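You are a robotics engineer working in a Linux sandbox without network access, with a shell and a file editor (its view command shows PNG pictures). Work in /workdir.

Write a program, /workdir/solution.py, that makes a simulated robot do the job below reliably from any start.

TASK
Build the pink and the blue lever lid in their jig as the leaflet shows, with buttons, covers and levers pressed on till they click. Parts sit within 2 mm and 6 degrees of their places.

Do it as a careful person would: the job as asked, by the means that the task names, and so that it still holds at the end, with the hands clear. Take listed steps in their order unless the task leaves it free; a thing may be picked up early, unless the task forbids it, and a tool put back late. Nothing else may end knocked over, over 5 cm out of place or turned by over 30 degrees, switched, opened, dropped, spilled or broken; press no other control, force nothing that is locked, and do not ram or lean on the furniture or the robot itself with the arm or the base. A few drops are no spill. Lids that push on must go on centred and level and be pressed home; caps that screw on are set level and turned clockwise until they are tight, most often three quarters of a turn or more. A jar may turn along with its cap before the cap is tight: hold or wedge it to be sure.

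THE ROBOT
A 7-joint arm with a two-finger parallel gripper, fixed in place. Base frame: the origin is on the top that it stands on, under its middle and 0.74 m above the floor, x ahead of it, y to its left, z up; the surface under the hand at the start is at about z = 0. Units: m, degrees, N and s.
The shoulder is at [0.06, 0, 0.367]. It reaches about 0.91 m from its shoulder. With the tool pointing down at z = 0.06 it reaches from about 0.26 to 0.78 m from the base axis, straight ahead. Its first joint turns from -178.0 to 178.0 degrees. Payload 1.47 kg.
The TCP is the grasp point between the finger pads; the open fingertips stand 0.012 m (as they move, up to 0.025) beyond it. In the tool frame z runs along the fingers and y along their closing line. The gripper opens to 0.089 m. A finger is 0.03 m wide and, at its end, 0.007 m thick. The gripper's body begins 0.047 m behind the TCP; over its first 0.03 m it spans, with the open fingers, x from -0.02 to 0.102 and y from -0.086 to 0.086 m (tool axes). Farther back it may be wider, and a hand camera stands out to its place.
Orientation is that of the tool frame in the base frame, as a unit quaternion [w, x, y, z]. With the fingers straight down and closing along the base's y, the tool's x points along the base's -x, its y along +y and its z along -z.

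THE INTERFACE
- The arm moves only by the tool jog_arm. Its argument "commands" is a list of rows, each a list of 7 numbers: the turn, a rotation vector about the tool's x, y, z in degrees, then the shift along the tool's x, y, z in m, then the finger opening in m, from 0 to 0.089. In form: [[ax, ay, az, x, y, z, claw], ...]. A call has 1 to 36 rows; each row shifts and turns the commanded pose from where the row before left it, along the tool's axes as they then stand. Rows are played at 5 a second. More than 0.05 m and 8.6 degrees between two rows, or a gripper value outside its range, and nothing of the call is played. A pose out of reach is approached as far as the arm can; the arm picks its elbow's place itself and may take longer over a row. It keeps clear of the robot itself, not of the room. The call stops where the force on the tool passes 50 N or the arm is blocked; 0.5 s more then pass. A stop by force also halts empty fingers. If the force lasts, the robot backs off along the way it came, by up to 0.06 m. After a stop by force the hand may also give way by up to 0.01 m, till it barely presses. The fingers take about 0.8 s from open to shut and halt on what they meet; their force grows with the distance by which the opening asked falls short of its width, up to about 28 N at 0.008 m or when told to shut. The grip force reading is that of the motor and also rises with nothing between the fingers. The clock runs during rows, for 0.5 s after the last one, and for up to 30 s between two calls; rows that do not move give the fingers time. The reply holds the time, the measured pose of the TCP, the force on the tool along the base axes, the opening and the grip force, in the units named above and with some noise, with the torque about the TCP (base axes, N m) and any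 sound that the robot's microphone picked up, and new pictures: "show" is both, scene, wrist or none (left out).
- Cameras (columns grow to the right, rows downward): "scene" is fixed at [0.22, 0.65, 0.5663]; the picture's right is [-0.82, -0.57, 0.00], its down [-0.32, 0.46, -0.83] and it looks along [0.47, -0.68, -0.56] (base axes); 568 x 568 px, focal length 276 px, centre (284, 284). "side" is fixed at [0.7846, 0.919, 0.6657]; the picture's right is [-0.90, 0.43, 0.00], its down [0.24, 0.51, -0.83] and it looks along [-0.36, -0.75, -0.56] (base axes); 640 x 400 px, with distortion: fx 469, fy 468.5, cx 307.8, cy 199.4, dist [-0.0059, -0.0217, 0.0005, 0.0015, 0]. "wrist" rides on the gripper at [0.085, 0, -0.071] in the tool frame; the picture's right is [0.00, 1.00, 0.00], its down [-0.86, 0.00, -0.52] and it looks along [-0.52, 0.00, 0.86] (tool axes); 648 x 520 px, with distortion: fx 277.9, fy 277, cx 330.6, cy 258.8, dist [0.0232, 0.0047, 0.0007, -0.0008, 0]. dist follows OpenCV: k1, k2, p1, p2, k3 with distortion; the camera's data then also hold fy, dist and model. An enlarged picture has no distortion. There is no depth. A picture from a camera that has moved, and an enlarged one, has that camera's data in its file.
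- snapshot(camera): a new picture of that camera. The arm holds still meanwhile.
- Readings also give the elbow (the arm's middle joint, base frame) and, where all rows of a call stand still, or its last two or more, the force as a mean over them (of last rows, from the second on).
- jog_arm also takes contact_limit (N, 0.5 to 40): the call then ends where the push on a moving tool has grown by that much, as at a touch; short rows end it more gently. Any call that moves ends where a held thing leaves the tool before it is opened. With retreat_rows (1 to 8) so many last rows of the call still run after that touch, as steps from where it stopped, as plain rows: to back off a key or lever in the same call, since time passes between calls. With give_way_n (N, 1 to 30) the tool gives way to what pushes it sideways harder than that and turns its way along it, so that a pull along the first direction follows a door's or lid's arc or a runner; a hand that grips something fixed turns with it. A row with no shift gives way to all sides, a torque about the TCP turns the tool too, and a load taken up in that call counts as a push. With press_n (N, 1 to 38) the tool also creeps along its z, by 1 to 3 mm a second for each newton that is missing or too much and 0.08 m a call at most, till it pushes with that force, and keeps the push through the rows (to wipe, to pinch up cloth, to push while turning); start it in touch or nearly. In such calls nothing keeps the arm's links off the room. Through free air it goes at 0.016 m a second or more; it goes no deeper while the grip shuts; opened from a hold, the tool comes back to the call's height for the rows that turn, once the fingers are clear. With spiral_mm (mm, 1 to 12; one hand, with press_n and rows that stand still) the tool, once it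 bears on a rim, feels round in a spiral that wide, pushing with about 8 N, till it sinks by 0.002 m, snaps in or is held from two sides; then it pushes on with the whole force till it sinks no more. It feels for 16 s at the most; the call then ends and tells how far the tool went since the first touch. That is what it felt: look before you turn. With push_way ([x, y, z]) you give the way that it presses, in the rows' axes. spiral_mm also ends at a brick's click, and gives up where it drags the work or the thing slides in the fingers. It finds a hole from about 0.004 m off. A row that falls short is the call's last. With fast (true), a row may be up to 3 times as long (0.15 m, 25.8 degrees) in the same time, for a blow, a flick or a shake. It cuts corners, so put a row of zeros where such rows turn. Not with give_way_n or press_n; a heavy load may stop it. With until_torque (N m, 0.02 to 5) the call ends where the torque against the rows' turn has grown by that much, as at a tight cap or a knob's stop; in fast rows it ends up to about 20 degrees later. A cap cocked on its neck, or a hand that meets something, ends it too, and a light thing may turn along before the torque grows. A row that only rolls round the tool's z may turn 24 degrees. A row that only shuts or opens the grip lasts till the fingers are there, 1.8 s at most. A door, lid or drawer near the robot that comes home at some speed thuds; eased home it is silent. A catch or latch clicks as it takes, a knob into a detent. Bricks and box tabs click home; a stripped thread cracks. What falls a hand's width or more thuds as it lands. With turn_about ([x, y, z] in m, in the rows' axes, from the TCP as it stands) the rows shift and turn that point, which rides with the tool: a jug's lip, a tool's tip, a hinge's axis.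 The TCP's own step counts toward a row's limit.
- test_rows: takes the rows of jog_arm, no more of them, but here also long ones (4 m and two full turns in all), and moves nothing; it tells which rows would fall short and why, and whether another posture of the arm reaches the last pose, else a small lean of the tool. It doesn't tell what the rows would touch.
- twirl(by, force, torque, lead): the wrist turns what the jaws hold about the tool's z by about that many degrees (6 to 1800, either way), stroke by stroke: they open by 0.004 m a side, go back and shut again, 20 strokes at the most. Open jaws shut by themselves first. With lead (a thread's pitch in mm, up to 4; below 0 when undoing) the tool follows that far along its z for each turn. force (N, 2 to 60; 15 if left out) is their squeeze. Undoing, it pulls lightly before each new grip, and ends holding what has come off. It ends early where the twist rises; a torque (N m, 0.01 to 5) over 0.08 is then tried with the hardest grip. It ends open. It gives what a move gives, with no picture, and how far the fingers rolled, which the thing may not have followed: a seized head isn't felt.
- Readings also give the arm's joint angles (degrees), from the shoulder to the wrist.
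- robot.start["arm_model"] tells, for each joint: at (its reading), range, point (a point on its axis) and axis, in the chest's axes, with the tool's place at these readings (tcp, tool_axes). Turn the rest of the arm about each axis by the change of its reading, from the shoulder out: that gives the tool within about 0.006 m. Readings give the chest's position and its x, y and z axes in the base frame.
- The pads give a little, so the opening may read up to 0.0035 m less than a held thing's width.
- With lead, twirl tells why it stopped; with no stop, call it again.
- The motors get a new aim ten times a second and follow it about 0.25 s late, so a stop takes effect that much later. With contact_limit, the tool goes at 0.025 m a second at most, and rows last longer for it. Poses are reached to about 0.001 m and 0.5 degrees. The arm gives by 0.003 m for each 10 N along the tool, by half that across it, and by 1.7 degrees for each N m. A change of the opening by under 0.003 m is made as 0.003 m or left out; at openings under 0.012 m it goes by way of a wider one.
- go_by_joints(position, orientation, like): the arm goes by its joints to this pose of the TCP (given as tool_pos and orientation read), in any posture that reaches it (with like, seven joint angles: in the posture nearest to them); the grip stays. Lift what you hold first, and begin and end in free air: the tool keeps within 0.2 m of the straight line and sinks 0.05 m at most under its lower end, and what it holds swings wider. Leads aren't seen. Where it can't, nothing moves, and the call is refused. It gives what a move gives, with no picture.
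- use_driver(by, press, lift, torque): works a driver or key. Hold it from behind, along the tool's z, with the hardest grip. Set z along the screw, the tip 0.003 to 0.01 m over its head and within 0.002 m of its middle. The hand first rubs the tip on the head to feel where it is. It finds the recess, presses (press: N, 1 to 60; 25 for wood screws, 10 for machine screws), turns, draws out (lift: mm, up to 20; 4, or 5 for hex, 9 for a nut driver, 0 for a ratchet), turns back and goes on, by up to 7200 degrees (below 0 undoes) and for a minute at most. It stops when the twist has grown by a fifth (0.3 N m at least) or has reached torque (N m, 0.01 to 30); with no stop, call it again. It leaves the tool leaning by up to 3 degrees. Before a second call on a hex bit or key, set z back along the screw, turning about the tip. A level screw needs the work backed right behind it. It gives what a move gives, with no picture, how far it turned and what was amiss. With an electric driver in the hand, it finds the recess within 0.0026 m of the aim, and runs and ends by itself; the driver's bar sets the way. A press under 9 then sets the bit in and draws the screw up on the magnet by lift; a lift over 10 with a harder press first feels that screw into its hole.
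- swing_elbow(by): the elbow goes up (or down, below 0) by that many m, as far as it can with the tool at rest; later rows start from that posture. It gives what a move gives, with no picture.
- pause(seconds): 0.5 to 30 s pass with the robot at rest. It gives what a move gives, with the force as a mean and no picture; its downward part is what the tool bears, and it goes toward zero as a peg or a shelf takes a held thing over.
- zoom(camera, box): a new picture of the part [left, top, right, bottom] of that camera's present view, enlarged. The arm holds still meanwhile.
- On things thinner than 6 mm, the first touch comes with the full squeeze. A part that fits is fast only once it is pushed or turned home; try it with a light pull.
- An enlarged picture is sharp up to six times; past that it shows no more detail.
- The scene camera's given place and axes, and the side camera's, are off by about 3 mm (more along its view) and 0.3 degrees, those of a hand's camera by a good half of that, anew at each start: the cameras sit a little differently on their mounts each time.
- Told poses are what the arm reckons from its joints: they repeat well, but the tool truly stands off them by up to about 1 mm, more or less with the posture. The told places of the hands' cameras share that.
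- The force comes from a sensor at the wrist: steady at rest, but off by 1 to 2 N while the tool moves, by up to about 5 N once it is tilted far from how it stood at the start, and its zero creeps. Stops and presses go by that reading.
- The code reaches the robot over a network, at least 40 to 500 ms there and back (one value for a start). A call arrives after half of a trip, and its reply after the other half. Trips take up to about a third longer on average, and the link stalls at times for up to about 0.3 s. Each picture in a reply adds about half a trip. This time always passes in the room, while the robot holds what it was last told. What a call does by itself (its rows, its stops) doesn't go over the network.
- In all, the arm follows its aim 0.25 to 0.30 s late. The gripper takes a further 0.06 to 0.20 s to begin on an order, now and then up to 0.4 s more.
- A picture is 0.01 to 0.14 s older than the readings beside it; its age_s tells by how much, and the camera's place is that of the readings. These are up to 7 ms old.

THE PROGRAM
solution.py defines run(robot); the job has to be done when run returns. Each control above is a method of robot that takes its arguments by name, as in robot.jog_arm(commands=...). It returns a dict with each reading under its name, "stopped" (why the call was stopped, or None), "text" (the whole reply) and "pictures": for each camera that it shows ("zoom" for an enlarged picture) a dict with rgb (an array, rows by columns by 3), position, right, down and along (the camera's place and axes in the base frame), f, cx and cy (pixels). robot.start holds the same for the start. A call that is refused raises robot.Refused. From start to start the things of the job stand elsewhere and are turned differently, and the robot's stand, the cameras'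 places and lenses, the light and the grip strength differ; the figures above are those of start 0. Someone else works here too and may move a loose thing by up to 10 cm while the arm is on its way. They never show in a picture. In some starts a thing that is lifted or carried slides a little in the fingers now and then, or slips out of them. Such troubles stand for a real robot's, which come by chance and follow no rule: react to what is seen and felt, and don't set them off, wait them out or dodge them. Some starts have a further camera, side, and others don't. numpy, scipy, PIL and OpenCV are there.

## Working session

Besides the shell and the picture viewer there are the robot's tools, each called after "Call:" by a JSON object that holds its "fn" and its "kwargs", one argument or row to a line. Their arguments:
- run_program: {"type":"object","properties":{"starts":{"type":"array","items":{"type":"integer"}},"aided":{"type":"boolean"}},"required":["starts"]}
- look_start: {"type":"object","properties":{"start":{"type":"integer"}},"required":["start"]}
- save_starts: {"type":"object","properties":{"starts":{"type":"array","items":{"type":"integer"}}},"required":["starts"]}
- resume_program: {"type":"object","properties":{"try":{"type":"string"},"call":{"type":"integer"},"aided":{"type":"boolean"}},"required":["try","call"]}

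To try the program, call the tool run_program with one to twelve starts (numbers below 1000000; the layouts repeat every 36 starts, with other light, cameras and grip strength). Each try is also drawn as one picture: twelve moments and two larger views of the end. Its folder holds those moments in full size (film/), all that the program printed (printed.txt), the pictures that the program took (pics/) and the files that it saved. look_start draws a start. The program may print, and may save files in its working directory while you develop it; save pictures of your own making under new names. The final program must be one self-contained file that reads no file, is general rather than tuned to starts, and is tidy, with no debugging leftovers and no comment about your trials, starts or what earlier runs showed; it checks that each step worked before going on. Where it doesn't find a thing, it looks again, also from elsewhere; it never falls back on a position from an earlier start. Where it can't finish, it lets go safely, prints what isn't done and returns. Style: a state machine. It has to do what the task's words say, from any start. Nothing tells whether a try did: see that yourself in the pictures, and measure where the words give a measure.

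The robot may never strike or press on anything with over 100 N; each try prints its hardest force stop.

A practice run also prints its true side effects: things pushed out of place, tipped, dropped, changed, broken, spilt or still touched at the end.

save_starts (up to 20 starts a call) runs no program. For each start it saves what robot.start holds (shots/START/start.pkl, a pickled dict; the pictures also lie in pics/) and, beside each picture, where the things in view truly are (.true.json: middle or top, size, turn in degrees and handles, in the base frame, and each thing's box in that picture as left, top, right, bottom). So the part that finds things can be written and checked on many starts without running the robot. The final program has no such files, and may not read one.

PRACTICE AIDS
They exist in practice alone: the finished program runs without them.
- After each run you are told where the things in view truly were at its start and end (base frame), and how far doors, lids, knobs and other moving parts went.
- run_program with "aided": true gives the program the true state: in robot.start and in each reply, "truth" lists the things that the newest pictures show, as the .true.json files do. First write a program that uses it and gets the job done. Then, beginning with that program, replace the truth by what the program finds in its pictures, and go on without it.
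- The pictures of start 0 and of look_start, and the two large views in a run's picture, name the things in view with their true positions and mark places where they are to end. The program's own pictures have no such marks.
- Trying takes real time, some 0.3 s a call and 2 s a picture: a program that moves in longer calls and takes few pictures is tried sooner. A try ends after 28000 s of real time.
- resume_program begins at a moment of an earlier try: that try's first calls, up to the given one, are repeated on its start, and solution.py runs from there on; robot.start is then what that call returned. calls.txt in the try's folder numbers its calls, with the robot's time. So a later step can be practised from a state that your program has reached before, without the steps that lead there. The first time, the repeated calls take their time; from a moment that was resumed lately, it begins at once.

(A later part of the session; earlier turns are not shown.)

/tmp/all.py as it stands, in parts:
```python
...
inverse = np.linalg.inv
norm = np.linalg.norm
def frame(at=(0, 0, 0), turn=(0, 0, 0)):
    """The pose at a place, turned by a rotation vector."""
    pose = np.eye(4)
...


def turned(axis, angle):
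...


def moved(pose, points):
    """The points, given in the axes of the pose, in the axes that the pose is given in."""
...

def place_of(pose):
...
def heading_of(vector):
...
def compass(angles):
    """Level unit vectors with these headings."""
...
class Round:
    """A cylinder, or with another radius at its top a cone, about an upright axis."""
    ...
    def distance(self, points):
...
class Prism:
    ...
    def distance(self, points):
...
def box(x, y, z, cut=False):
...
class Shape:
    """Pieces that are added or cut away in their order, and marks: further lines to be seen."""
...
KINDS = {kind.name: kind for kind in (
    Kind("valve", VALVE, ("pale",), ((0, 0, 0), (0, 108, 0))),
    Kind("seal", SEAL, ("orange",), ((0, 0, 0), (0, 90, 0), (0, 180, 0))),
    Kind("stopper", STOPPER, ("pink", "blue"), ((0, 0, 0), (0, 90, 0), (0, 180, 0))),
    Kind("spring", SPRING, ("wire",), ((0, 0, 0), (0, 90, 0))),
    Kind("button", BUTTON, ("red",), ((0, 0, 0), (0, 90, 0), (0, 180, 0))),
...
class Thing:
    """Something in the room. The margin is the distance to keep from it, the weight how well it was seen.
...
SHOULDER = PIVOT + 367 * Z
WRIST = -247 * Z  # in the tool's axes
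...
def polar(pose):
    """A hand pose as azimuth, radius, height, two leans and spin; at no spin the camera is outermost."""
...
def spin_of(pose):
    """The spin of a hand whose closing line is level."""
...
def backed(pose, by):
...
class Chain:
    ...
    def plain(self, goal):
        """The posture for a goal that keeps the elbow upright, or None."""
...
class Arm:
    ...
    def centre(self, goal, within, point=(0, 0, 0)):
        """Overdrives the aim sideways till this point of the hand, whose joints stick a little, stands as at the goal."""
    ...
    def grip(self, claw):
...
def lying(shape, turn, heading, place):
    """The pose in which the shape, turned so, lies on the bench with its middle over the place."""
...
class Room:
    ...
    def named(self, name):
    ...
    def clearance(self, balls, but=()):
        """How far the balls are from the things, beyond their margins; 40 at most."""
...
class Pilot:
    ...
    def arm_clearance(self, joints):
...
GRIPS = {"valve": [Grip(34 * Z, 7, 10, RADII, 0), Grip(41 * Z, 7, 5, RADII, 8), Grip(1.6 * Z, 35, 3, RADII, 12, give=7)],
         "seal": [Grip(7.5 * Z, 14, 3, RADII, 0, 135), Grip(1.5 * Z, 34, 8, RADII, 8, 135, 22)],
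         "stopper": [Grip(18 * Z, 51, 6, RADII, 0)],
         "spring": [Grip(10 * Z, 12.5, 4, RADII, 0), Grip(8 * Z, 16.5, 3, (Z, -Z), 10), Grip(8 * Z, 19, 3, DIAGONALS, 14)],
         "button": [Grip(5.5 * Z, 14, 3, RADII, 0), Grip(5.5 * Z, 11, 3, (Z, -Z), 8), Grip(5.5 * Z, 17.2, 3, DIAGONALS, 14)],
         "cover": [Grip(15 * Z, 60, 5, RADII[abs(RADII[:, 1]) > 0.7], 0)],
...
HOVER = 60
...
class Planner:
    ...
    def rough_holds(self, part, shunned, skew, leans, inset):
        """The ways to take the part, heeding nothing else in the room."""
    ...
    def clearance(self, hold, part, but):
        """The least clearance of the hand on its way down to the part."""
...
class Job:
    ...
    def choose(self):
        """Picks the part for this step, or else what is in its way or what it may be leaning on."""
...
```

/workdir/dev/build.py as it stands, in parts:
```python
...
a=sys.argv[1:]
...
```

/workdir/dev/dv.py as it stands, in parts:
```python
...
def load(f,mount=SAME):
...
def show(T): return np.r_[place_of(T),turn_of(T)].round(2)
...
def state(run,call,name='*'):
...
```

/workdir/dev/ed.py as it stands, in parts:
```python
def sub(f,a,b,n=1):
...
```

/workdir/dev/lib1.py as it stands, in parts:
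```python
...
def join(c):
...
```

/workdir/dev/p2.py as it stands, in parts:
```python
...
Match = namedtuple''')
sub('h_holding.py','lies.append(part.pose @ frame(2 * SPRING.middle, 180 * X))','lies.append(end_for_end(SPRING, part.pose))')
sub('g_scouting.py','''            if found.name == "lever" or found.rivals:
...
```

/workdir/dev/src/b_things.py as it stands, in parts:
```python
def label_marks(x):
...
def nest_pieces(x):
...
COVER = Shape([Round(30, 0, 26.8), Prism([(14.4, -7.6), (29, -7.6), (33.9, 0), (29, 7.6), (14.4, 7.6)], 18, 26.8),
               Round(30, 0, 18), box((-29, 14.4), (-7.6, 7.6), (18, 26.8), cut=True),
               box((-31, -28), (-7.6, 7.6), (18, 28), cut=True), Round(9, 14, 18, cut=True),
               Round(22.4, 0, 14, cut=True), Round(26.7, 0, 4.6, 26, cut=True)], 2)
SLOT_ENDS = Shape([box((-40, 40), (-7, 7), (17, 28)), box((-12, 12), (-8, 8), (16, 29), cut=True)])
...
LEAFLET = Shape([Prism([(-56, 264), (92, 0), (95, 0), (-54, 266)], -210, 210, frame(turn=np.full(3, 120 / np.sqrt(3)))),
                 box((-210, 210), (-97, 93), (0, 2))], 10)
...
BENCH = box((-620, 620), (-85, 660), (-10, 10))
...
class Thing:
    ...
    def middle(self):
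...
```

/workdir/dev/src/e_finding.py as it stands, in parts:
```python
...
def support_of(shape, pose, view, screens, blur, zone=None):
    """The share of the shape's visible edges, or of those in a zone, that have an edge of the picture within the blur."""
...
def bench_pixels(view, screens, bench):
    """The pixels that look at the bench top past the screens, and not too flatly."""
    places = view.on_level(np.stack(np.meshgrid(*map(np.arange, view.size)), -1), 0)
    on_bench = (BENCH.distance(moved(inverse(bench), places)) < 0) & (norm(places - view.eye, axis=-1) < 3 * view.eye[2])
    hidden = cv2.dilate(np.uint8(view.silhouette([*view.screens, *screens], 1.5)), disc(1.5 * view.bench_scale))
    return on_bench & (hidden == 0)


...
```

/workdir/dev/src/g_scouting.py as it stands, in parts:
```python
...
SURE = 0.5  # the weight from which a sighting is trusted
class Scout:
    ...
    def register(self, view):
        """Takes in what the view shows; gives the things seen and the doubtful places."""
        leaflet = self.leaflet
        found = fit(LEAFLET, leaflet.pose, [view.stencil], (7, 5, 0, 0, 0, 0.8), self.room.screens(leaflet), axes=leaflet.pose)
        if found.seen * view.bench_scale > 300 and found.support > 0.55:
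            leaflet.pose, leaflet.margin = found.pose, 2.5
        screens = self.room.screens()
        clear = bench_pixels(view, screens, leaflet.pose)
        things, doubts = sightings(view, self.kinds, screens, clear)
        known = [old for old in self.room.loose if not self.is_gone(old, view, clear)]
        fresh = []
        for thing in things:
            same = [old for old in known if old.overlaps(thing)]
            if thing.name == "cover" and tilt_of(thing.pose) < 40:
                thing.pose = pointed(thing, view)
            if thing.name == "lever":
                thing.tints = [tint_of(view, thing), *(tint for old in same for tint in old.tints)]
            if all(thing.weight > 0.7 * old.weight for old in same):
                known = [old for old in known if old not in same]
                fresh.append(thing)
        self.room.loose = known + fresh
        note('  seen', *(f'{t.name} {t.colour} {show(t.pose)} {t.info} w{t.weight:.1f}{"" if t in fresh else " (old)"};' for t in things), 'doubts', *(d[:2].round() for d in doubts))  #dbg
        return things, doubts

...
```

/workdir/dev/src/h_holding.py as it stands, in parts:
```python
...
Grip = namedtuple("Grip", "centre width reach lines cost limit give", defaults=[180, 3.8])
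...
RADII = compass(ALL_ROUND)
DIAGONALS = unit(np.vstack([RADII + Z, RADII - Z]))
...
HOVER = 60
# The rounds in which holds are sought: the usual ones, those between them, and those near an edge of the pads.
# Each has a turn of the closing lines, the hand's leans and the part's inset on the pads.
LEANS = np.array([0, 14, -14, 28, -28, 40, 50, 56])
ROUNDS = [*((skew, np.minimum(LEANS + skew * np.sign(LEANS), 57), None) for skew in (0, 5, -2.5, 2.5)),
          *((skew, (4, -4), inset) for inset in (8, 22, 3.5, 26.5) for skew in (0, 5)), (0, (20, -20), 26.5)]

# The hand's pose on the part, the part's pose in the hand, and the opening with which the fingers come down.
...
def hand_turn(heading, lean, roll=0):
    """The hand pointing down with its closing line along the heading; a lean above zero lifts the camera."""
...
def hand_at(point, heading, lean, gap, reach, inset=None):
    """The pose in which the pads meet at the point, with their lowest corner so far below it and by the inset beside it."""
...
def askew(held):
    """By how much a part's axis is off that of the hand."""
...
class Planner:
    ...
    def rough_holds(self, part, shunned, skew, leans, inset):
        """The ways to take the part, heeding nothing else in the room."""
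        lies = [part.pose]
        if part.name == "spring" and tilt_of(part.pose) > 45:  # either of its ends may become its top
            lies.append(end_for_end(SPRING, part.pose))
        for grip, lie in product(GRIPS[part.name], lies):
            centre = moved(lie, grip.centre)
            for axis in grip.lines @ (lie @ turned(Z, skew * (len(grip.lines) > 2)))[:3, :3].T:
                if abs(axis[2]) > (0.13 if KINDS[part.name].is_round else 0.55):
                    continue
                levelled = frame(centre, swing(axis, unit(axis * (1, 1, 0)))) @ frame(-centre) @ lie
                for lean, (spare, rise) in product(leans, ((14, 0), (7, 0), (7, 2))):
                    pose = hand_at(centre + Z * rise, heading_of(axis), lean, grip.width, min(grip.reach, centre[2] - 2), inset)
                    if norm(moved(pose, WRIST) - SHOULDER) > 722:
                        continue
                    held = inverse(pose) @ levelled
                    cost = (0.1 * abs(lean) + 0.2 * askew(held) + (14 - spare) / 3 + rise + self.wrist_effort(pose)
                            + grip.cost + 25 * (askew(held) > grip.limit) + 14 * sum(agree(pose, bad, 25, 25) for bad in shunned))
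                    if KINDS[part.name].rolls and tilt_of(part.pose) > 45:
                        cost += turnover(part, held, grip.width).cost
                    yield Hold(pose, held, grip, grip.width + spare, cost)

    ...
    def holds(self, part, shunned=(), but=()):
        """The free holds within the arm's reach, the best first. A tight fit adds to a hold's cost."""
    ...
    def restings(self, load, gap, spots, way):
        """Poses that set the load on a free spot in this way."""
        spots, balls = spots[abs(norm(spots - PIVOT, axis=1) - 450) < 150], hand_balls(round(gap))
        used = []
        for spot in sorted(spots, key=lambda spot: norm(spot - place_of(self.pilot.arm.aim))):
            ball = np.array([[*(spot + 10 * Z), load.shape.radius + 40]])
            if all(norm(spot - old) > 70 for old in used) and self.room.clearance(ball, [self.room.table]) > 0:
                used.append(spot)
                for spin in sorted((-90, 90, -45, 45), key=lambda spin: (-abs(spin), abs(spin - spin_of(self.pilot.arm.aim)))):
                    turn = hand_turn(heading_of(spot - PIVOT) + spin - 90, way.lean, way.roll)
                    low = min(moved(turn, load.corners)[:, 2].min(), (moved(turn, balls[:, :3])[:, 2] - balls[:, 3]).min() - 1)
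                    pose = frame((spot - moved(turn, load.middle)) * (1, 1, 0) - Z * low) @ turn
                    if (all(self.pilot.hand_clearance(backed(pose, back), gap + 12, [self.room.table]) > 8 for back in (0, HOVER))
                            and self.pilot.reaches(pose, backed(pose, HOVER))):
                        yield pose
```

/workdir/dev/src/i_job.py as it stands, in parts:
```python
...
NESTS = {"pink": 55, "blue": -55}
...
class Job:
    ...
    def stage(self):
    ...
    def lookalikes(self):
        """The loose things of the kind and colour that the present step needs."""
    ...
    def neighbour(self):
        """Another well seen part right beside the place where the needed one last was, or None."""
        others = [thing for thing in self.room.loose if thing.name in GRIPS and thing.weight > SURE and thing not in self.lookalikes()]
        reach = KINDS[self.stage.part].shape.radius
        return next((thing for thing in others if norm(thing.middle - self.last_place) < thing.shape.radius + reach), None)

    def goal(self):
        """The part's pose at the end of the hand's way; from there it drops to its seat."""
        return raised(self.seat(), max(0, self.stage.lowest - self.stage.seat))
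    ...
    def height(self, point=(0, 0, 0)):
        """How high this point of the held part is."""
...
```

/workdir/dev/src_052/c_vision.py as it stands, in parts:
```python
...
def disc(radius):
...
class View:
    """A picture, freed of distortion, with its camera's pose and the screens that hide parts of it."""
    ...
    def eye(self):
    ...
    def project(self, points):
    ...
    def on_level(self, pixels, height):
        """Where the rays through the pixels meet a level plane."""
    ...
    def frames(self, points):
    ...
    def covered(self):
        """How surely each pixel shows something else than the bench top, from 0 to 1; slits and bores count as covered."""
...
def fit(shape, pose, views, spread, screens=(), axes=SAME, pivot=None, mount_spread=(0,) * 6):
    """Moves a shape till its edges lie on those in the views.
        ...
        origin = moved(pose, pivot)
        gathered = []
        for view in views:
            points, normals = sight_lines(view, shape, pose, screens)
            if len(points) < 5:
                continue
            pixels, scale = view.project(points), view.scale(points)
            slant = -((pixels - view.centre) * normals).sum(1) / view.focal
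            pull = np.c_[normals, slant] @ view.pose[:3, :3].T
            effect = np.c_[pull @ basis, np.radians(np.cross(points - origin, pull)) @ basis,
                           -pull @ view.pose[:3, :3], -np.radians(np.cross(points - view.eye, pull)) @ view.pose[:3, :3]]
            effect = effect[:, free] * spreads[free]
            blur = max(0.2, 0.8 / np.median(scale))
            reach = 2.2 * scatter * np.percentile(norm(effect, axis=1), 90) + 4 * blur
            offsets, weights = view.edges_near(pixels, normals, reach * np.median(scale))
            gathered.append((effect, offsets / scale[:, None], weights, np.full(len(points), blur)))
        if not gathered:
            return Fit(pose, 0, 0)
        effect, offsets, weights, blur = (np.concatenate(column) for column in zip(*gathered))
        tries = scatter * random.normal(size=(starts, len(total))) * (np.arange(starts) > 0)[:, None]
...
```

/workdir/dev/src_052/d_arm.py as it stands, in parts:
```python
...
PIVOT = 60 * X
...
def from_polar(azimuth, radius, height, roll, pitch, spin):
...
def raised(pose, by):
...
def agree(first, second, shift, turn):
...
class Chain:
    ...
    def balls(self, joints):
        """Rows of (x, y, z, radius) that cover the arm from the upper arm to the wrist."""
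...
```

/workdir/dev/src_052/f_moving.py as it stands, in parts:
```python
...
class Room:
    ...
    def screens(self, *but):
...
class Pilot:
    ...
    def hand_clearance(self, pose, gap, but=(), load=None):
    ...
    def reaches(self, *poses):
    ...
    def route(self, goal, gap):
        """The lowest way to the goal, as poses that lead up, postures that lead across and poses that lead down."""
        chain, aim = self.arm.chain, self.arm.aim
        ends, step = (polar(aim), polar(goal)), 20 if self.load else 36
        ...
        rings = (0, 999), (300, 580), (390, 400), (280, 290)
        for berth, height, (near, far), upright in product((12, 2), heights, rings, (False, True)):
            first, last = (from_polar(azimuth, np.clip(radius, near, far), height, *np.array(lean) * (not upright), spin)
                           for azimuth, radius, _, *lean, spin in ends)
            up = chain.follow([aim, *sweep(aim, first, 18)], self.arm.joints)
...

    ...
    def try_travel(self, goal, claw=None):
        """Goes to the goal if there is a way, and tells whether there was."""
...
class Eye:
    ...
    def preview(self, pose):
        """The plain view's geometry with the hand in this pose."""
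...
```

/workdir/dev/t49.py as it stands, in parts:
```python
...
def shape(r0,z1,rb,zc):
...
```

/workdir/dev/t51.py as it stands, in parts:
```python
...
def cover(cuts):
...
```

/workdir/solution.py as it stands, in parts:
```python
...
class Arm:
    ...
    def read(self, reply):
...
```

```bash
cd /workdir/dev && cp -r src src_058 && python3 - <<'E'
from ed import sub
sub('h_holding.py','''                for lean, (spare, rise) in product(leans, ((14, 0), (7, 0), (7, 2))):
                    pose = hand_at(centre + Z * rise, heading_of(axis), lean, grip.width, min(grip.reach, centre[2] - 2), inset)
                    if norm(moved(pose, WRIST) - SHOULDER) > 722:
''','''                for lean, (spare, rise) in product(leans, ((14, 0), (7, 0), (7, 2))):
                    slope = (inset or 0) * np.sin(np.radians(abs(lean)))  # of the fingertips, up to where they take the part
                    reach = min(grip.reach + slope, centre[2] - 2)
                    pose = hand_at(centre + Z * rise, heading_of(axis), lean, grip.width, reach, inset)
                    if slope > max(reach - rise, 0) or norm(moved(pose, WRIST) - SHOULDER) > 722:
''')
E
cat > t58.py <<'E'
from dv import *
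import sys
from multiprocessing import Pool
j=state('058_start82',245,'choose')
j.room.fixed=[t for t in j.room.fixed if t.name in('table','stand','pole')]
P=j.planner
EXTRA=[(0,(-36,),None),(0,(-39,),None),(5,(-36,),None),(0,(-33,-36),8),(0,(-28,),12),(0,(-28,-34),22)]
def job(a):
    name,lie,heading,x,y=a; kind=KINDS[name]
    part=Thing(name,kind.shape,lying(kind.shape,lie,heading,np.array([x,y,0.])))
    j.room.loose=[part]
    global ROUNDS
    keep=ROUNDS; out=[]
    for k,r in enumerate([keep[0],*keep[1:4],keep[-1]]+EXTRA):
        ROUNDS=[r]; out.append(next(P.holds(part),None) is not None)
        if k==0 and out[0]: break
    ROUNDS=keep
    return out
if __name__=='__main__':
  with Pool(2) as pool:
    for name,lie,heading in (('spring',(0,0,0),0),('spring',(0,90,0),100),('spring',(0,90,0),20),('button',(0,0,0),0),('seal',(0,0,0),0),('valve',(0,0,0),0),('stopper',(0,0,0),0),('cover',(0,0,0),0),('cover',(0,0,0),90),('lever',(0,-5,0),0),('lever',(0,-5,0),90),('lever',(0,-5,0),180)):
        print(name,lie,heading)
        for x in (140,152,165,180):
            R=pool.map(job,[(name,lie,heading,x,y) for y in (-90,-40,10,70,150)])
            print('  ',x,' '.join(('ok' if r[0] else ''.join('#' if b else '.' for b in r[1:5])+'|'+''.join('#' if b else '.' for b in r[5:])).ljust(12) for r in R),flush=True)
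E
timeout 560 python3 t58.py
```

```text
spring (0, 0, 0) 0
   140 ....|......  ....|......  ....|......  ....|......  ....|...... 
   152 ok           ok           ok           ok           ok          
   165 ok           ok           ok           ok           ok          
   180 ok           ok           ok           ok           ok          
spring (0, 90, 0) 100
   140 ....|......  ....|......  ....|......  ....|......  ....|...... 
   152 ok           ok           ok           ok           ok          
   165 ok           ok           ok           ok           ok          
   180 ok           ok           ok           ok           ok          
spring (0, 90, 0) 20
   140 ....|......  ....|......  ....|......  ....|......  ....|...... 
   152 ....|......  ....|......  ....|......  ....|......  ....|...... 
   165 ok           ok           ok           ok           ok          
   180 ok           ok           ok           ok           ok          
button (0, 0, 0) 0
   140 ....|......  ....|......  ....|......  ....|......  ....|...... 
   152 ok           ok           ok           ok           ok          
   165 ok           ok           ok           ok           ok          
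   180 ok           ok           ok           ok           ok          
```

```bash
cd /workdir/dev && cat > t56.py <<'E'
from dv import *
from collections import Counter
j=state('058_start82',245,'choose')
part=[t for t in j.room.named('spring')][0]
P=j.planner
for ways in (ROUNDS[0],(0,(-33,-36,-39),None),(0,(-33,-36,-39),8)):
  c=Counter()
  for hold in P.rough_holds(part,(),*ways):
    if hold.opening-hold.grip.width>8: continue
    lean=round(np.degrees(np.arcsin(hold.pose[2,0])))
    cl=P.clearance(hold,part,j.room.named('cover'))
    if cl<-6: continue
    ps=[j.arm.chain.plain(p) for p in (hold.pose,backed(hold.pose,HOVER))]
    r='noik' if any(p is None for p in ps) else 'j7' if max(abs(p[6]) for p in ps)>162 else 'arm%d'%min(j.pilot.arm_clearance(p) for p in ps) if min(j.pilot.arm_clearance(p) for p in ps)<=3 else 'ok'
    c[(lean,round(spin_of(hold.pose)),[g is hold.grip for g in GRIPS['spring']].index(True),r,round(cl),str([None if p is None else p.round().astype(int).tolist() for p in ps]) if r!='noik' else '')]+=1
  for k in sorted(c): print(k)
E
python3 t56.py | cut -c1-200 | head -60
```

```text
(50, -165, 1, 'noik', -1, '')
(50, 154, 2, 'noik', -5, '')
(50, 154, 2, 'noik', -4, '')
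(56, -166, 1, 'noik', 10, '')
(56, -166, 1, 'noik', 12, '')
(56, -165, 1, 'noik', 10, '')
(56, -165, 1, 'noik', 12, '')
(56, 154, 2, 'noik', 3, '')
(56, 155, 2, 'noik', 3, '')
(56, 155, 2, 'noik', 4, '')
(-39, -27, 2, 'ok', -3, '[[-4, 21, -4, 166, 22, 33, -6], [-13, 9, -1, 163, 10, 47, 2]]')
(-39, -27, 2, 'ok', -3, '[[-4, 21, -4, 166, 22, 33, -6], [-13, 9, -1, 163, 9, 47, 2]]')
(-39, -27, 2, 'ok', -3, '[[-4, 22, -4, 166, 22, 33, -6], [-13, 10, -1, 163, 10, 47, 2]]')
(-39, -27, 2, 'ok', -3, '[[-4, 22, -4, 166, 22, 33, -7], [-13, 10, -1, 163, 10, 47, 2]]')
(-39, 15, 1, 'ok', 1, '[[8, 21, 3, 166, -13, 33, 4], [14, 10, 1, 162, -5, 48, -1]]')
(-39, 15, 1, 'ok', 1, '[[8, 22, 3, 165, -13, 32, 4], [14, 10, 1, 162, -5, 47, -1]]')
(-39, 16, 1, 'ok', 1, '[[8, 21, 3, 166, -13, 33, 4], [13, 10, 1, 162, -5, 48, -1]]')
(-39, 16, 1, 'ok', 1, '[[8, 22, 3, 165, -13, 33, 4], [13, 10, 1, 162, -5, 47, -1]]')
(-36, 16, 1, 'ok', -1, '[[6, 20, 3, 168, -15, 29, 5], [13, 7, 1, 165, -5, 44, -1]]')
(-36, 16, 1, 'ok', -1, '[[6, 20, 3, 168, -15, 29, 5], [13, 7, 1, 165, -6, 44, -1]]')
(-36, 16, 1, 'ok', -1, '[[7, 19, 3, 168, -14, 29, 5], [13, 6, 1, 165, -5, 45, -1]]')
(-36, 16, 1, 'ok', -1, '[[7, 19, 3, 168, -15, 29, 5], [13, 6, 1, 165, -5, 45, -1]]')
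(-33, 16, 1, 'ok', -5, '[[5, 17, 3, 171, -17, 26, 6], [13, 2, 1, 168, -6, 42, -2]]')
(-33, 16, 1, 'ok', -5, '[[5, 18, 3, 171, -18, 25, 7], [13, 3, 1, 168, -6, 42, -1]]')
```

```bash
cd /workdir/dev && python3 - <<'E'
from ed import sub
sub('h_holding.py','''# The rounds in which holds are sought: the usual ones, those between them, and those near an edge of the pads.
# Each has a turn of the closing lines, the hand's leans and the part's inset on the pads.
LEANS = np.array([0, 14, -14, 28, -28, 40, 50, 56])
ROUNDS = [*((skew, np.minimum(LEANS + skew * np.sign(LEANS), 57), None) for skew in (0, 5, -2.5, 2.5)),
          *((skew, (4, -4), inset) for inset in (8, 22, 3.5, 26.5) for skew in (0, 5)), (0, (20, -20), 26.5)]
''','''# The rounds in which holds are sought: the usual ones, those between them, those near an edge of the pads, and
# those with the camera just over the bench. Each has a turn of the closing lines, the hand's leans and the part's
# inset on the pads.
LEANS = np.array([0, 14, -14, 28, -28, 40, 50, 56])
ROUNDS = [*((skew, np.minimum(LEANS + skew * np.sign(LEANS), 57), None) for skew in (0, 5, -2.5, 2.5)),
          *((skew, (4, -4), inset) for inset in (8, 22, 3.5, 26.5) for skew in (0, 5)),
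          (0, (20, -20), 26.5), (0, (-35, -38), None)]
''')
E
cat > t59.py <<'E'
from dv import *
for call in (200,245):
    j=state('058_start82',call,'choose'); j.troubles=0
    t=time.time(); r=j.choose(); print(r.__name__,j.part.name,'%.1f s'%(time.time()-t))
    sp=j.room.named('spring')[0]; j.room.loose=[t for t in j.room.loose if t is not j.part]
    t=time.time(); r=j.choose(); print(r.__name__,j.part.name,'%.1f s'%(time.time()-t))
job=state('054_start63',871,'choose')
part=[t for t in job.room.loose if t.name=='cover' and t.colour=='pink'][0]
h=next(job.planner.holds(part)); print(polar(h.pose),show(h.held))
E
python3 t59.py
```

```text
plan spring [162.2  12.8   0.    0.    0.   60. ] [  7.2 104.1  37.   -1.4  28.    2.8] open 19.5 cost 18.5 False
approach spring 6.8 sTraceback (most recent call last):
  File "/workdir/dev/t59.py", line 6, in <module>
    t=time.time(); r=j.choose(); print(r.__name__,j.part.name,'%.1f s'%(time.time()-t))
                     ~~~~~~~~^^
  File "/tmp/all.py", line 1764, in choose
    self.scout.search(self.candidates, self.last_place)
    ~~~~~~~~~~~~~~~~~^^^^^^^^^^^^^^^^^^^^^^^^^^^^^^^^^^
  File "/tmp/all.py", line 1257, in search
    if not self.pilot.try_travel(outlook.pose, OPEN):
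           ~~~~~~~~~~~~~~~~~~~~~^^^^^^^^^^^^^^^^^^^^
  File "/tmp/all.py", line 1170, in try_travel
    self.travel(goal, claw)
    ~~~~~~~~~~~^^^^^^^^^^^^
  File "/tmp/all.py", line 1160, in travel
    arrived = arm.play(up, claw) and all(arm.take_posture(joints) for joints in across)
              ~~~~~~~~^^^^^^^^^^
  File "/tmp/all.py", line 742, in play
    self.read(self.robot.jog_arm(commands=rows, **options))
              ~~~~~~~~~~~~~~~~~~^^^^^^^^^^^^^^^^^^^^^^^^^^
  File "<string>", line 17, in call
AttributeError: 'Dummy' object has no attribute 'jog_arm'
```

```bash
cd /workdir/dev && cat > t59.py <<'E'
from dv import *
for call in (245,):
    j=state('058_start82',call,'choose'); j.troubles=0
    t=time.time(); r=j.choose(); print(r.__name__,j.part.name,'%.1f s'%(time.time()-t))
    j.room.loose=[t for t in j.room.loose if t is not j.part]
    t=time.time(); r=j.choose(); print(r.__name__,j.part.name,'%.1f s'%(time.time()-t))
job=state('054_start63',871,'choose')
part=[t for t in job.room.loose if t.name=='cover' and t.colour=='pink'][0]
h=next(job.planner.holds(part)); print(polar(h.pose),show(h.held))
E
python3 t59.py; grep -n "^plan\|TROUBLE" ../runs/*_start46/log.txt ../runs/*_start10/log.txt | grep -i "spring\|button\|cover" | sed -e 's/  */ /g' | cut -c1-200 | tail -20
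```

```text
plan cover [272.6   7.3  -0.    0.    0.   42.3] [  2.  212.6  33.8  -0.1  14.    0.3] open 74 cost 4.3 False
approach cover 14.6 s
plan spring [ 154.5   -1.4    5.8   20.5 -116.4 -116.4] [  4.4  96.2  31.7 -10.2  36.6  15.6] open 23.5 cost 74.8 False
approach spring 5.0 s
[ 69.1 241.4  26.7   4.1  19.6 -11.8] [-16.6   0.    5.9  27.8   4.9 157.8]
../runs/036_start46/log.txt:591:plan cover [732.2 318.7 -0. 0. 0. 88.8] [ 25.4 744. 33.8 5.6 -12.8 23.4] open 74 cost 5.5 True
../runs/036_start46/log.txt:599:plan cover [732. 318.5 0. 0. 0. 89. ] [ 25.4 743.7 33.8 5.6 -12.8 23.7] open 74 cost 4.2 True
../runs/036_start46/log.txt:640:plan cover [272.7 7.4 -0. 0. 0. 42.6] [ 2. 212.7 33.8 -0.1 14. 0.6] open 74 cost 4.5 True
../runs/036_start46/log.txt:648:plan cover [272.4 7.3 0. 0. 0. 42.6] [ 2. 212.4 33.8 -0.1 14. 0.6] open 74 cost 4.2 True
../runs/024_start10/log.txt:323:plan spring [573.2 356.5 0. 0. 0. 0. ] [ 34.8 624.9 30.9 0. -0. 95.2] open 26.5 cost 0.0 True
../runs/024_start10/log.txt:331:plan spring [573.2 357.4 -0. 0. 0. 0. ] [ 34.9 625.4 30.9 0. -0. 95.1] open 26.5 cost 0.0 True
../runs/024_start10/log.txt:357:plan spring [162.3 11.6 0. 0. 0. 0. ] [ 6.5 104.1 37. -1.7 27.9 3.5] open 19.5 cost 18.4 False
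../runs/024_start10/log.txt:364:plan spring [162.9 12.4 -0. 0. 0. 0. ] [ 6.9 104.8 37. -1.5 28. 3.1] open 19.5 cost 16.9 False
../runs/024_start10/log.txt:380:plan spring [357.9 53.2 -0. 0. 0. 0. ] [ 10.1 302.6 30.9 -0. -0. 39.9] open 26.5 cost 0.5 True
../runs/024_start10/log.txt:387:plan spring [357.4 53. -0. 0. 0. 0. ] [ 10.1 302.1 30.9 -0. -0. 39.9] open 26.5 cost 0.0 True
../runs/024_start10/log.txt:416:plan button [503.4 280.8 0. 0. 0. 0. ] [ 32.3 524.9 27.4 -0. -0. 47.7] open 28 cost 0.1 True
../runs/024_start10/log.txt:424:plan button [503.3 281.5 0. 0. 0. 0. ] [ 32.4 525.1 27.4 -0. -0. 47.6] open 28 cost 0.0 True
../runs/024_start10/log.txt:470:plan button [ 85. -140.2 0. 0. 0. 0. ] [-79.9 142.9 31.5 4.9 27.6 -10.1] open 28 cost 12.0 False
../runs/024_start10/log.txt:479:plan button [ 85.7 -140.3 0. 0. 0. 0. ] [-79.7 143.1 31.5 5. 27.5 -10.3] open 28 cost 10.9 False
../runs/024_start10/log.txt:495:plan button [ 150.2 -287.8 0. 0. 0. 0. ] [-72.6 301.6 27.4 -0. -0. 82.6] open 28 cost 0.5 True
../runs/024_start10/log.txt:502:plan button [ 150.2 -287.9 0. 0. 0. 0. ] [-72.6 301.7 27.4 -0. -0. 82.6] open 28 cost 0.0 True
../runs/024_start10/log.txt:546:plan cover [732.1 318.6 -0. 0. 0. 88.9] [ 25.4 743.9 33.8 11.3 -8.3 53.5] open 74 cost 4.8 True
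../runs/024_start10/log.txt:554:plan cover [732.2 318.8 0. 0. 0. 89.3] [ 25.4 744. 33.8 11.3 -8.2 54. ] open 74 cost 4.2 True
../runs/024_start10/log.txt:596:plan cover [272.7 7.4 -0. 0. 0. 42.4] [ 2. 212.7 33.8 -0.1 14. 0.4] open 74 cost 4.5 True
../runs/024_start10/log.txt:604:plan cover [272.5 6.9 0. 0. 0. 42.6] [ 1.9 212.5 33.8 -0.2 14. 0.8] open 74 cost 4.2 True
```

```bash
cd /workdir/dev && python3 build.py final && wc -l ../solution.py && (python3 -m pyflakes ../solution.py 2>&1 | head; python3 -m pycodestyle --max-line-length=130 ../solution.py 2>&1 | head -5); awk 'length>120' ../solution.py | wc -l; awk 'length>126 {print FILENAME": "FNR": "length}' ../solution.py | wc -l; awk '{print length}' ../solution.py | sort -n | tail -8 | tr '\n' ' '; python3 - <<'E'
import ast,re,collections
src=open('/workdir/solution.py').read(); tree=ast.parse(src)
names=[]
for n in ast.walk(tree):
    if isinstance(n,(ast.FunctionDef,ast.ClassDef)): names.append(n.name)
    elif isinstance(n,ast.alias): names.append(n.asname or n.name)
for n in tree.body:
    if isinstance(n,ast.Assign):
        for t in n.targets:
            names+=[x.id for x in ast.walk(t) if isinstance(x,ast.Name)]
print('unused',[n for n in names if len(re.findall(r'\b'+re.escape(n)+r'\b',src))<2])
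for f in ast.walk(tree):
    if isinstance(f,ast.FunctionDef):
        st={x.id for x in ast.walk(f) if isinstance(x,ast.Name) and isinstance(x.ctx,ast.Store)}|{a.arg for a in f.args.args}
        ld={x.id for x in ast.walk(f) if isinstance(x,ast.Name) and isinstance(x.ctx,ast.Load)}
        u=st-ld-{'_','self'}
        if u: print(f.name,u)
attrs=collections.Counter((x.attr,type(x.ctx).__name__) for x in ast.walk(tree) if isinstance(x,ast.Attribute))
print([a for a,c in attrs if c=='Store' and (a,'Load') not in attrs])
E
```

```text
2041 ../solution.py
python3.13: No module named pyflakes
python3.13: No module named pycodestyle
40
8
127 127 127 127 127 130 130 135 unused []
limbs {'eye'}
[]
```

```bash
cd /workdir/dev && for f in src/*.py; do awk -v f=$f 'length>120 && !/#dbg$/ {print f":"FNR": "$0}' $f; done
```

```text
src/b_things.py:11: JIG = Shape([box((-99, 99), (-44, 54), (0, 12)), box((-123, 123), (-12, 12), (0, 4)), *nest_pieces(55), *nest_pieces(-55)], 3,
src/b_things.py:16: STOPPER = Shape([Round(24, 0, 3.5, 25.5), Round(25.5, 3.5, 23), Round(25.5, 23, 24, 24.5), Round(22.4, 13.3, 60, cut=True),
src/b_things.py:17:                  Round(14, 0, 1.8, 13.6, cut=True), Round(13.6, 1.8, 11.7, 3.9, cut=True), Round(3.9, 0, 13.3, cut=True)], 2)
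src/c_vision.py:92:         sums = cv2.GaussianBlur(sums, (0, 0), 2.5) + 0.01 * cv2.GaussianBlur(sums, (0, 0), 12) + 1e-5 * sums.mean((0, 1))
src/c_vision.py:97:         """How surely each pixel shows something else than the bench top, from 0 to 1; slits and bores count as covered."""
src/c_vision.py:109:         return View({"rgb": np.dstack([60 * self.covered] * 3), "f": self.focal, "cx": cx, "cy": cy}, self.pose, self.screens)
src/c_vision.py:118:         glints = cv2.dilate(cv2.morphologyEx(bright, cv2.MORPH_TOPHAT, disc(2 * self.bench_scale)), disc(2 * self.bench_scale))
src/c_vision.py:197:                            -pull @ view.pose[:3, :3], -np.radians(np.cross(points - view.eye, pull)) @ view.pose[:3, :3]]
src/d_arm.py:33:     angle = abs(change[0] + change[5]) + norm(change[3:5]) + abs(change[0]) * np.radians(norm(last[3:5]) + norm(change[3:5]))
src/d_arm.py:189:         """Overdrives the aim sideways till this point of the hand, whose joints stick a little, stands as at the goal."""
src/e_finding.py:76:             pose = frame(self.view.on_level(self.view.project(middle) + ((x, y) - low) / self.zoom, middle[2]) - middle) @ pose
src/e_finding.py:110:     """The share of the shape's visible edges, or of those in a zone, that have an edge of the picture within the blur."""
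src/e_finding.py:124:     return max((cover.pose, cover.pose @ turned(Z, 180)), key=lambda pose: support_of(COVER, pose, view, (), 0.8, SLOT_ENDS))
src/e_finding.py:128:     """A fit for each way in which a spring can stand or lie near the place; its support tells how like it the picture is."""
src/e_finding.py:134:     wire = cv2.warpAffine(cv2.GaussianBlur(wire, (0, 0), 0.4 / zoom), np.c_[np.eye(2), -corner] * zoom, (int(34 * fine),) * 2)
src/e_finding.py:175:     on_bench = (BENCH.distance(moved(inverse(bench), places)) < 0) & (norm(places - view.eye, axis=-1) < 3 * view.eye[2])
src/e_finding.py:208:     sag = 1 if np.ptp(part.shape.corners[:, 1]) > 40 else 0  # only a wide part's size in the picture tells its height well
src/e_finding.py:212:             slid = fit(part.shape, raised(part.pose, -drop), [view], (0.4, 0.4, 2.5, 0.5, 5, turn), axes=axes, pivot=pivot)
src/f_moving.py:61:         return all(joints is not None and abs(joints[6]) < 162 and self.arm_clearance(joints) > 3 for joints in postures)
src/f_moving.py:86:             first, last = (from_polar(azimuth, np.clip(radius, near, far), height, *np.array(lean) * (not upright), spin)
src/g_scouting.py:45:             efforts = 1 + abs(np.array([polar(outlook.pose) for outlook in outlooks]) - here) @ [0.01, 0, 0, 0, 0, 0.001]
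src/g_scouting.py:79:         found = fit(LEAFLET, leaflet.pose, [view.stencil], (7, 5, 0, 0, 0, 0.8), self.room.screens(leaflet), axes=leaflet.pose)
src/g_scouting.py:132:         if any(self.pilot.hand_clearance(pose, self.pilot.arm.gap) > 10 and self.eye.preview(pose).frames(part.corners).all()
src/h_holding.py:11: GRIPS = {"valve": [Grip(34 * Z, 7, 10, RADII, 0), Grip(41 * Z, 7, 5, RADII, 8), Grip(1.6 * Z, 35, 3, RADII, 12, give=7)],
src/h_holding.py:14:          "spring": [Grip(10 * Z, 12.5, 4, RADII, 0), Grip(8 * Z, 16.5, 3, (Z, -Z), 10), Grip(8 * Z, 19, 3, DIAGONALS, 14)],
src/h_holding.py:15:          "button": [Grip(5.5 * Z, 14, 3, RADII, 0), Grip(5.5 * Z, 11, 3, (Z, -Z), 8), Grip(5.5 * Z, 17.2, 3, DIAGONALS, 14)],
src/h_holding.py:40:     """The pose in which the pads meet at the point, with their lowest corner so far below it and by the inset beside it."""
src/h_holding.py:54:     """The leans in which a part can be set down; for each the way up in the hand's axes and the hand's lowest height."""
src/h_holding.py:109:                     slope = (inset or 0) * np.sin(np.radians(abs(lean)))  # of the fingertips, up to where they take the part
src/h_holding.py:116:                             + grip.cost + 25 * (askew(held) > grip.limit) + 14 * sum(agree(pose, bad, 25, 25) for bad in shunned))
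src/h_holding.py:151:         """The part's pose, turned about its axis if it is round, in which the hand can bring it to its seat, or None."""
src/h_holding.py:183:             poses = [hand_at(moved(part.pose, point), heading, sign * lean, 0, 0) for heading in headings for sign in (1, -1)]
src/h_holding.py:223:                 for spin in sorted((-90, 90, -45, 45), key=lambda spin: (-abs(spin), abs(spin - spin_of(self.pilot.arm.aim)))):
src/h_holding.py:225:                     low = min(moved(turn, load.corners)[:, 2].min(), (moved(turn, balls[:, :3])[:, 2] - balls[:, 3]).min() - 1)
src/h_holding.py:227:                     if (all(self.pilot.hand_clearance(backed(pose, back), gap + 12, [self.room.table]) > 8 for back in (0, HOVER))
src/i_job.py:84:         return [part for part in self.room.named(self.stage.part) if part.colour == self.colour or part.colour not in NESTS]
src/i_job.py:97:         return max((part for part in self.lookalikes() if part.weight <= SURE), key=lambda part: part.weight, default=None)
src/i_job.py:101:         others = [thing for thing in self.room.loose if thing.name in GRIPS and thing.weight > SURE and thing not in self.lookalikes()]
src/i_job.py:103:         return next((thing for thing in others if norm(thing.middle - self.last_place) < thing.shape.radius + reach), None)
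src/i_job.py:141:         poses = [frame(jig.middle + 170 * Z + out * compass(azimuth)) @ hand_turn(azimuth + spin - 90, 0) @ frame(-20 * X)
```

```bash
cd /workdir/dev && cat > e6.py <<'E'
from ed import sub
sub('b_things.py','''JIG = Shape([box((-99, 99), (-44, 54), (0, 12)), box((-123, 123), (-12, 12), (0, 4)), *nest_pieces(55), *nest_pieces(-55)], 3,
            np.vstack([label_marks(55), label_marks(-55)]))''','''JIG = Shape([box((-99, 99), (-44, 54), (0, 12)), box((-123, 123), (-12, 12), (0, 4)),
             *nest_pieces(55), *nest_pieces(-55)], 3, np.vstack([label_marks(55), label_marks(-55)]))''')
sub('b_things.py','''Round(25.5, 23, 24, 24.5), Round(22.4, 13.3, 60, cut=True),
                 Round(14, 0, 1.8, 13.6, cut=True), Round(13.6, 1.8, 11.7, 3.9, cut=True), Round(3.9, 0, 13.3, cut=True)], 2)''','''Round(25.5, 23, 24, 24.5),
                 Round(22.4, 13.3, 60, cut=True), Round(14, 0, 1.8, 13.6, cut=True),
                 Round(13.6, 1.8, 11.7, 3.9, cut=True), Round(3.9, 0, 13.3, cut=True)], 2)''')
sub('c_vision.py','''        sums = cv2.GaussianBlur(sums, (0, 0), 2.5) + 0.01 * cv2.GaussianBlur(sums, (0, 0), 12) + 1e-5 * sums.mean((0, 1))
''','''        near, far = (cv2.GaussianBlur(sums, (0, 0), reach) for reach in (2.5, 12))
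        sums = near + 0.01 * far + 1e-5 * sums.mean((0, 1))
''')
sub('c_vision.py','How surely each pixel shows something else than the bench top, from 0 to 1; slits and bores count as covered.','How surely each pixel shows something on the bench top, from 0 to 1; slits and bores count as covered.')
sub('c_vision.py','''        return View({"rgb": np.dstack([60 * self.covered] * 3), "f": self.focal, "cx": cx, "cy": cy}, self.pose, self.screens)
''','''        picture = {"rgb": np.dstack([60 * self.covered] * 3), "f": self.focal, "cx": cx, "cy": cy}
        return View(picture, self.pose, self.screens)
''')
sub('c_vision.py','''        glints = cv2.dilate(cv2.morphologyEx(bright, cv2.MORPH_TOPHAT, disc(2 * self.bench_scale)), disc(2 * self.bench_scale))
''','''        brush = disc(2 * self.bench_scale)
        glints = cv2.dilate(cv2.morphologyEx(bright, cv2.MORPH_TOPHAT, brush), brush)
''')
sub('c_vision.py','''            pull = np.c_[normals, slant] @ view.pose[:3, :3].T
            effect = np.c_[pull @ basis, np.radians(np.cross(points - origin, pull)) @ basis,
                           -pull @ view.pose[:3, :3], -np.radians(np.cross(points - view.eye, pull)) @ view.pose[:3, :3]]
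''','''            camera = view.pose[:3, :3]
            pull = np.c_[normals, slant] @ camera.T
            effect = np.c_[pull @ basis, np.radians(np.cross(points - origin, pull)) @ basis,
                           -pull @ camera, -np.radians(np.cross(points - view.eye, pull)) @ camera]
''')
sub('d_arm.py','''    angle = abs(change[0] + change[5]) + norm(change[3:5]) + abs(change[0]) * np.radians(norm(last[3:5]) + norm(change[3:5]))
''','''    leaning = norm(change[3:5])
    angle = abs(change[0] + change[5]) + leaning + abs(change[0]) * np.radians(norm(last[3:5]) + leaning)
''')
sub('d_arm.py','Overdrives the aim sideways till this point of the hand, whose joints stick a little, stands as at the goal.','Overdrives the aim sideways, since the joints stick a little, till this point of the hand is at its goal.')
sub('e_finding.py','''            pose = frame(self.view.on_level(self.view.project(middle) + ((x, y) - low) / self.zoom, middle[2]) - middle) @ pose
''','''            pixel = self.view.project(middle) + ((x, y) - low) / self.zoom
            pose = frame(self.view.on_level(pixel, middle[2]) - middle) @ pose
''')
sub('e_finding.py',"The share of the shape's visible edges, or of those in a zone, that have an edge of the picture within the blur.","The share of the shape's visible edges, or of those in a zone, that the picture shows to within the blur.")
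sub('e_finding.py','''    return max((cover.pose, cover.pose @ turned(Z, 180)), key=lambda pose: support_of(COVER, pose, view, (), 0.8, SLOT_ENDS))
''','''    poses = cover.pose, cover.pose @ turned(Z, 180)
    return max(poses, key=lambda pose: support_of(COVER, pose, view, (), 0.8, SLOT_ENDS))
''')
sub('e_finding.py','A fit for each way in which a spring can stand or lie near the place; its support tells how like it the picture is.','A fit for each way in which a spring can stand or lie near the place, with its likeness as the support.')
sub('e_finding.py','''    wire = cv2.warpAffine(cv2.GaussianBlur(wire, (0, 0), 0.4 / zoom), np.c_[np.eye(2), -corner] * zoom, (int(34 * fine),) * 2)
''','''    wire = cv2.GaussianBlur(wire, (0, 0), 0.4 / zoom)
    wire = cv2.warpAffine(wire, np.c_[np.eye(2), -corner] * zoom, (int(34 * fine),) * 2)
''')
sub('e_finding.py','''    on_bench = (BENCH.distance(moved(inverse(bench), places)) < 0) & (norm(places - view.eye, axis=-1) < 3 * view.eye[2])
''','''    on_bench = BENCH.distance(moved(inverse(bench), places)) < 0
    steep = norm(places - view.eye, axis=-1) < 3 * view.eye[2]
''')
sub('e_finding.py','return on_bench & (hidden == 0)','return on_bench & steep & (hidden == 0)')
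sub('e_finding.py',"# only a wide part's size in the picture tells its height well","# only a wide part's size tells its height well")
sub('e_finding.py','''            slid = fit(part.shape, raised(part.pose, -drop), [view], (0.4, 0.4, 2.5, 0.5, 5, turn), axes=axes, pivot=pivot)
''','''            lower = raised(part.pose, -drop)
            slid = fit(part.shape, lower, [view], (0.4, 0.4, 2.5, 0.5, 5, turn), axes=axes, pivot=pivot)
''')
sub('f_moving.py','''        return all(joints is not None and abs(joints[6]) < 162 and self.arm_clearance(joints) > 3 for joints in postures)
''','''        return all(joints is not None and abs(joints[6]) < 162 and self.arm_clearance(joints) > 3
                   for joints in postures)
''')
sub('f_moving.py','''        for berth, height, (near, far), upright in product((12, 2), heights, rings, (False, True)):
            first, last = (from_polar(azimuth, np.clip(radius, near, far), height, *np.array(lean) * (not upright), spin)
''','''        for berth, height, ring, leaning in product((12, 2), heights, rings, (True, False)):
            first, last = (from_polar(azimuth, np.clip(radius, *ring), height, *np.array(lean) * leaning, spin)
''')
sub('g_scouting.py','''            efforts = 1 + abs(np.array([polar(outlook.pose) for outlook in outlooks]) - here) @ [0.01, 0, 0, 0, 0, 0.001]
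''','''            ways = np.array([polar(outlook.pose) for outlook in outlooks]) - here
            efforts = 1 + 0.01 * abs(ways[:, 0]) + 0.001 * abs(ways[:, 5])
''')
sub('g_scouting.py','''        leaflet = self.leaflet
        found = fit(LEAFLET, leaflet.pose, [view.stencil], (7, 5, 0, 0, 0, 0.8), self.room.screens(leaflet), axes=leaflet.pose)
''','''        leaflet, spread = self.leaflet, (7, 5, 0, 0, 0, 0.8)
        found = fit(LEAFLET, leaflet.pose, [view.stencil], spread, self.room.screens(leaflet), axes=leaflet.pose)
''')
sub('g_scouting.py','''        if any(self.pilot.hand_clearance(pose, self.pilot.arm.gap) > 10 and self.eye.preview(pose).frames(part.corners).all()
               and self.pilot.try_travel(pose) for pose in poses):
''','''        poses = [pose for pose in poses if self.eye.preview(pose).frames(part.corners).all()]
        if any(self.pilot.hand_clearance(pose, self.pilot.arm.gap) > 10 and self.pilot.try_travel(pose)
               for pose in poses):
''')
sub('h_holding.py','''GRIPS = {"valve": [Grip(34 * Z, 7, 10, RADII, 0), Grip(41 * Z, 7, 5, RADII, 8), Grip(1.6 * Z, 35, 3, RADII, 12, give=7)],
''','''GRIPS = {"valve": [Grip(34 * Z, 7, 10, RADII, 0), Grip(41 * Z, 7, 5, RADII, 8),
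                   Grip(1.6 * Z, 35, 3, RADII, 12, give=7)],
''')
sub('h_holding.py','''Grip(8 * Z, 16.5, 3, (Z, -Z), 10), Grip(8 * Z, 19, 3, DIAGONALS, 14)],''','''Grip(8 * Z, 16.5, 3, (Z, -Z), 10),
                    Grip(8 * Z, 19, 3, DIAGONALS, 14)],''')
sub('h_holding.py','''Grip(5.5 * Z, 11, 3, (Z, -Z), 8), Grip(5.5 * Z, 17.2, 3, DIAGONALS, 14)],''','''Grip(5.5 * Z, 11, 3, (Z, -Z), 8),
                    Grip(5.5 * Z, 17.2, 3, DIAGONALS, 14)],''')
sub('h_holding.py','The pose in which the pads meet at the point, with their lowest corner so far below it and by the inset beside it.','The pose in which the pads meet at the point, their lowest corner by the reach below and the inset beside it.')
sub('h_holding.py',"The leans in which a part can be set down; for each the way up in the hand's axes and the hand's lowest height.","The leans in which a part can be set down; for each the way up in the hand's axes and its lowest height.")
sub('h_holding.py','''                    slope = (inset or 0) * np.sin(np.radians(abs(lean)))  # of the fingertips, up to where they take the part
                    reach = min(grip.reach + slope, centre[2] - 2)
''','''                    slant = (inset or 0) * np.sin(np.radians(abs(lean)))  # of the fingertips, over the inset
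                    reach = min(grip.reach + slant, centre[2] - 2)
''')
sub('h_holding.py','if slope > max(reach - rise, 0) or','if slant > max(reach - rise, 0) or')
sub('h_holding.py','''                            + grip.cost + 25 * (askew(held) > grip.limit) + 14 * sum(agree(pose, bad, 25, 25) for bad in shunned))
''','''                            + grip.cost + 25 * (askew(held) > grip.limit)
                            + 14 * sum(agree(pose, bad, 25, 25) for bad in shunned))
''')
sub('h_holding.py',"The part's pose, turned about its axis if it is round, in which the hand can bring it to its seat, or None.","The seat, turned about its axis for a round part, to which the hand can bring the part, or None.")
sub('h_holding.py','''            poses = [hand_at(moved(part.pose, point), heading, sign * lean, 0, 0) for heading in headings for sign in (1, -1)]
''','''            poses = [hand_at(moved(part.pose, point), heading, sign * lean, 0, 0)
                     for heading in headings for sign in (1, -1)]
''')
sub('h_holding.py','''        used = []
        for spot in sorted(spots, key=lambda spot: norm(spot - place_of(self.pilot.arm.aim))):
            ball = np.array([[*(spot + 10 * Z), load.shape.radius + 40]])
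            if all(norm(spot - old) > 70 for old in used) and self.room.clearance(ball, [self.room.table]) > 0:
                used.append(spot)
                for spin in sorted((-90, 90, -45, 45), key=lambda spin: (-abs(spin), abs(spin - spin_of(self.pilot.arm.aim)))):
                    turn = hand_turn(heading_of(spot - PIVOT) + spin - 90, way.lean, way.roll)
                    low = min(moved(turn, load.corners)[:, 2].min(), (moved(turn, balls[:, :3])[:, 2] - balls[:, 3]).min() - 1)
                    pose = frame((spot - moved(turn, load.middle)) * (1, 1, 0) - Z * low) @ turn
                    if (all(self.pilot.hand_clearance(backed(pose, back), gap + 12, [self.room.table]) > 8 for back in (0, HOVER))
                            and self.pilot.reaches(pose, backed(pose, HOVER))):
                        yield pose
''','''        aim, but, used = self.pilot.arm.aim, [self.room.table], []
        for spot in sorted(spots, key=lambda spot: norm(spot - place_of(aim))):
            ball = np.array([[*(spot + 10 * Z), load.shape.radius + 40]])
            if any(norm(spot - old) <= 70 for old in used) or self.room.clearance(ball, but) <= 0:
                continue
            used.append(spot)
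            for spin in sorted((-90, 90, -45, 45), key=lambda spin: (-abs(spin), abs(spin - spin_of(aim)))):
                turn = hand_turn(heading_of(spot - PIVOT) + spin - 90, way.lean, way.roll)
                hand_low = (moved(turn, balls[:, :3])[:, 2] - balls[:, 3]).min() - 1
                low = min(moved(turn, load.corners)[:, 2].min(), hand_low)
                pose = frame((spot - moved(turn, load.middle)) * (1, 1, 0) - Z * low) @ turn
                ends = pose, backed(pose, HOVER)
                if all(self.pilot.hand_clearance(end, gap + 12, but) > 8 for end in ends) and self.pilot.reaches(*ends):
                    yield pose
''')
sub('i_job.py','''        return [part for part in self.room.named(self.stage.part) if part.colour == self.colour or part.colour not in NESTS]
''','''        parts = self.room.named(self.stage.part)
        return [part for part in parts if part.colour == self.colour or part.colour not in NESTS]
''')
sub('i_job.py','''        return max((part for part in self.lookalikes() if part.weight <= SURE), key=lambda part: part.weight, default=None)
''','''        parts = [part for part in self.lookalikes() if part.weight <= SURE]
        return max(parts, key=lambda part: part.weight, default=None)
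''')
sub('i_job.py','''        others = [thing for thing in self.room.loose if thing.name in GRIPS and thing.weight > SURE and thing not in self.lookalikes()]
        reach = KINDS[self.stage.part].shape.radius
        return next((thing for thing in others if norm(thing.middle - self.last_place) < thing.shape.radius + reach), None)
''','''        reach = KINDS[self.stage.part].shape.radius
        near = [thing for thing in self.room.loose if thing.name in GRIPS and thing.weight > SURE
                and norm(thing.middle - self.last_place) < thing.shape.radius + reach]
        return next((thing for thing in near if thing not in self.lookalikes()), None)
''')
sub('i_job.py','''        poses = [frame(jig.middle + 170 * Z + out * compass(azimuth)) @ hand_turn(azimuth + spin - 90, 0) @ frame(-20 * X)
                 for out in (0, 25, 50, -25)]
''','''        over = frame(jig.middle + 170 * Z) @ hand_turn(azimuth + spin - 90, 0) @ frame(-20 * X)
        poses = [frame(out * compass(azimuth)) @ over for out in (0, 25, 50, -25)]
''')
E
python3 smoke.py | sed 's/ [0-9.]* s$//' > /tmp/s1.txt; python3 e6.py && python3 smoke.py | sed 's/ [0-9.]* s$//' > /tmp/s2.txt; wc -l /tmp/s2.txt; diff /tmp/s1.txt /tmp/s2.txt && echo same; for f in src/*.py; do awk -v f=$f 'length>120 && !/#dbg$/ {print f":"FNR": "$0}' $f; done; python3 build.py
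```

```text
40 /tmp/s2.txt
same
```

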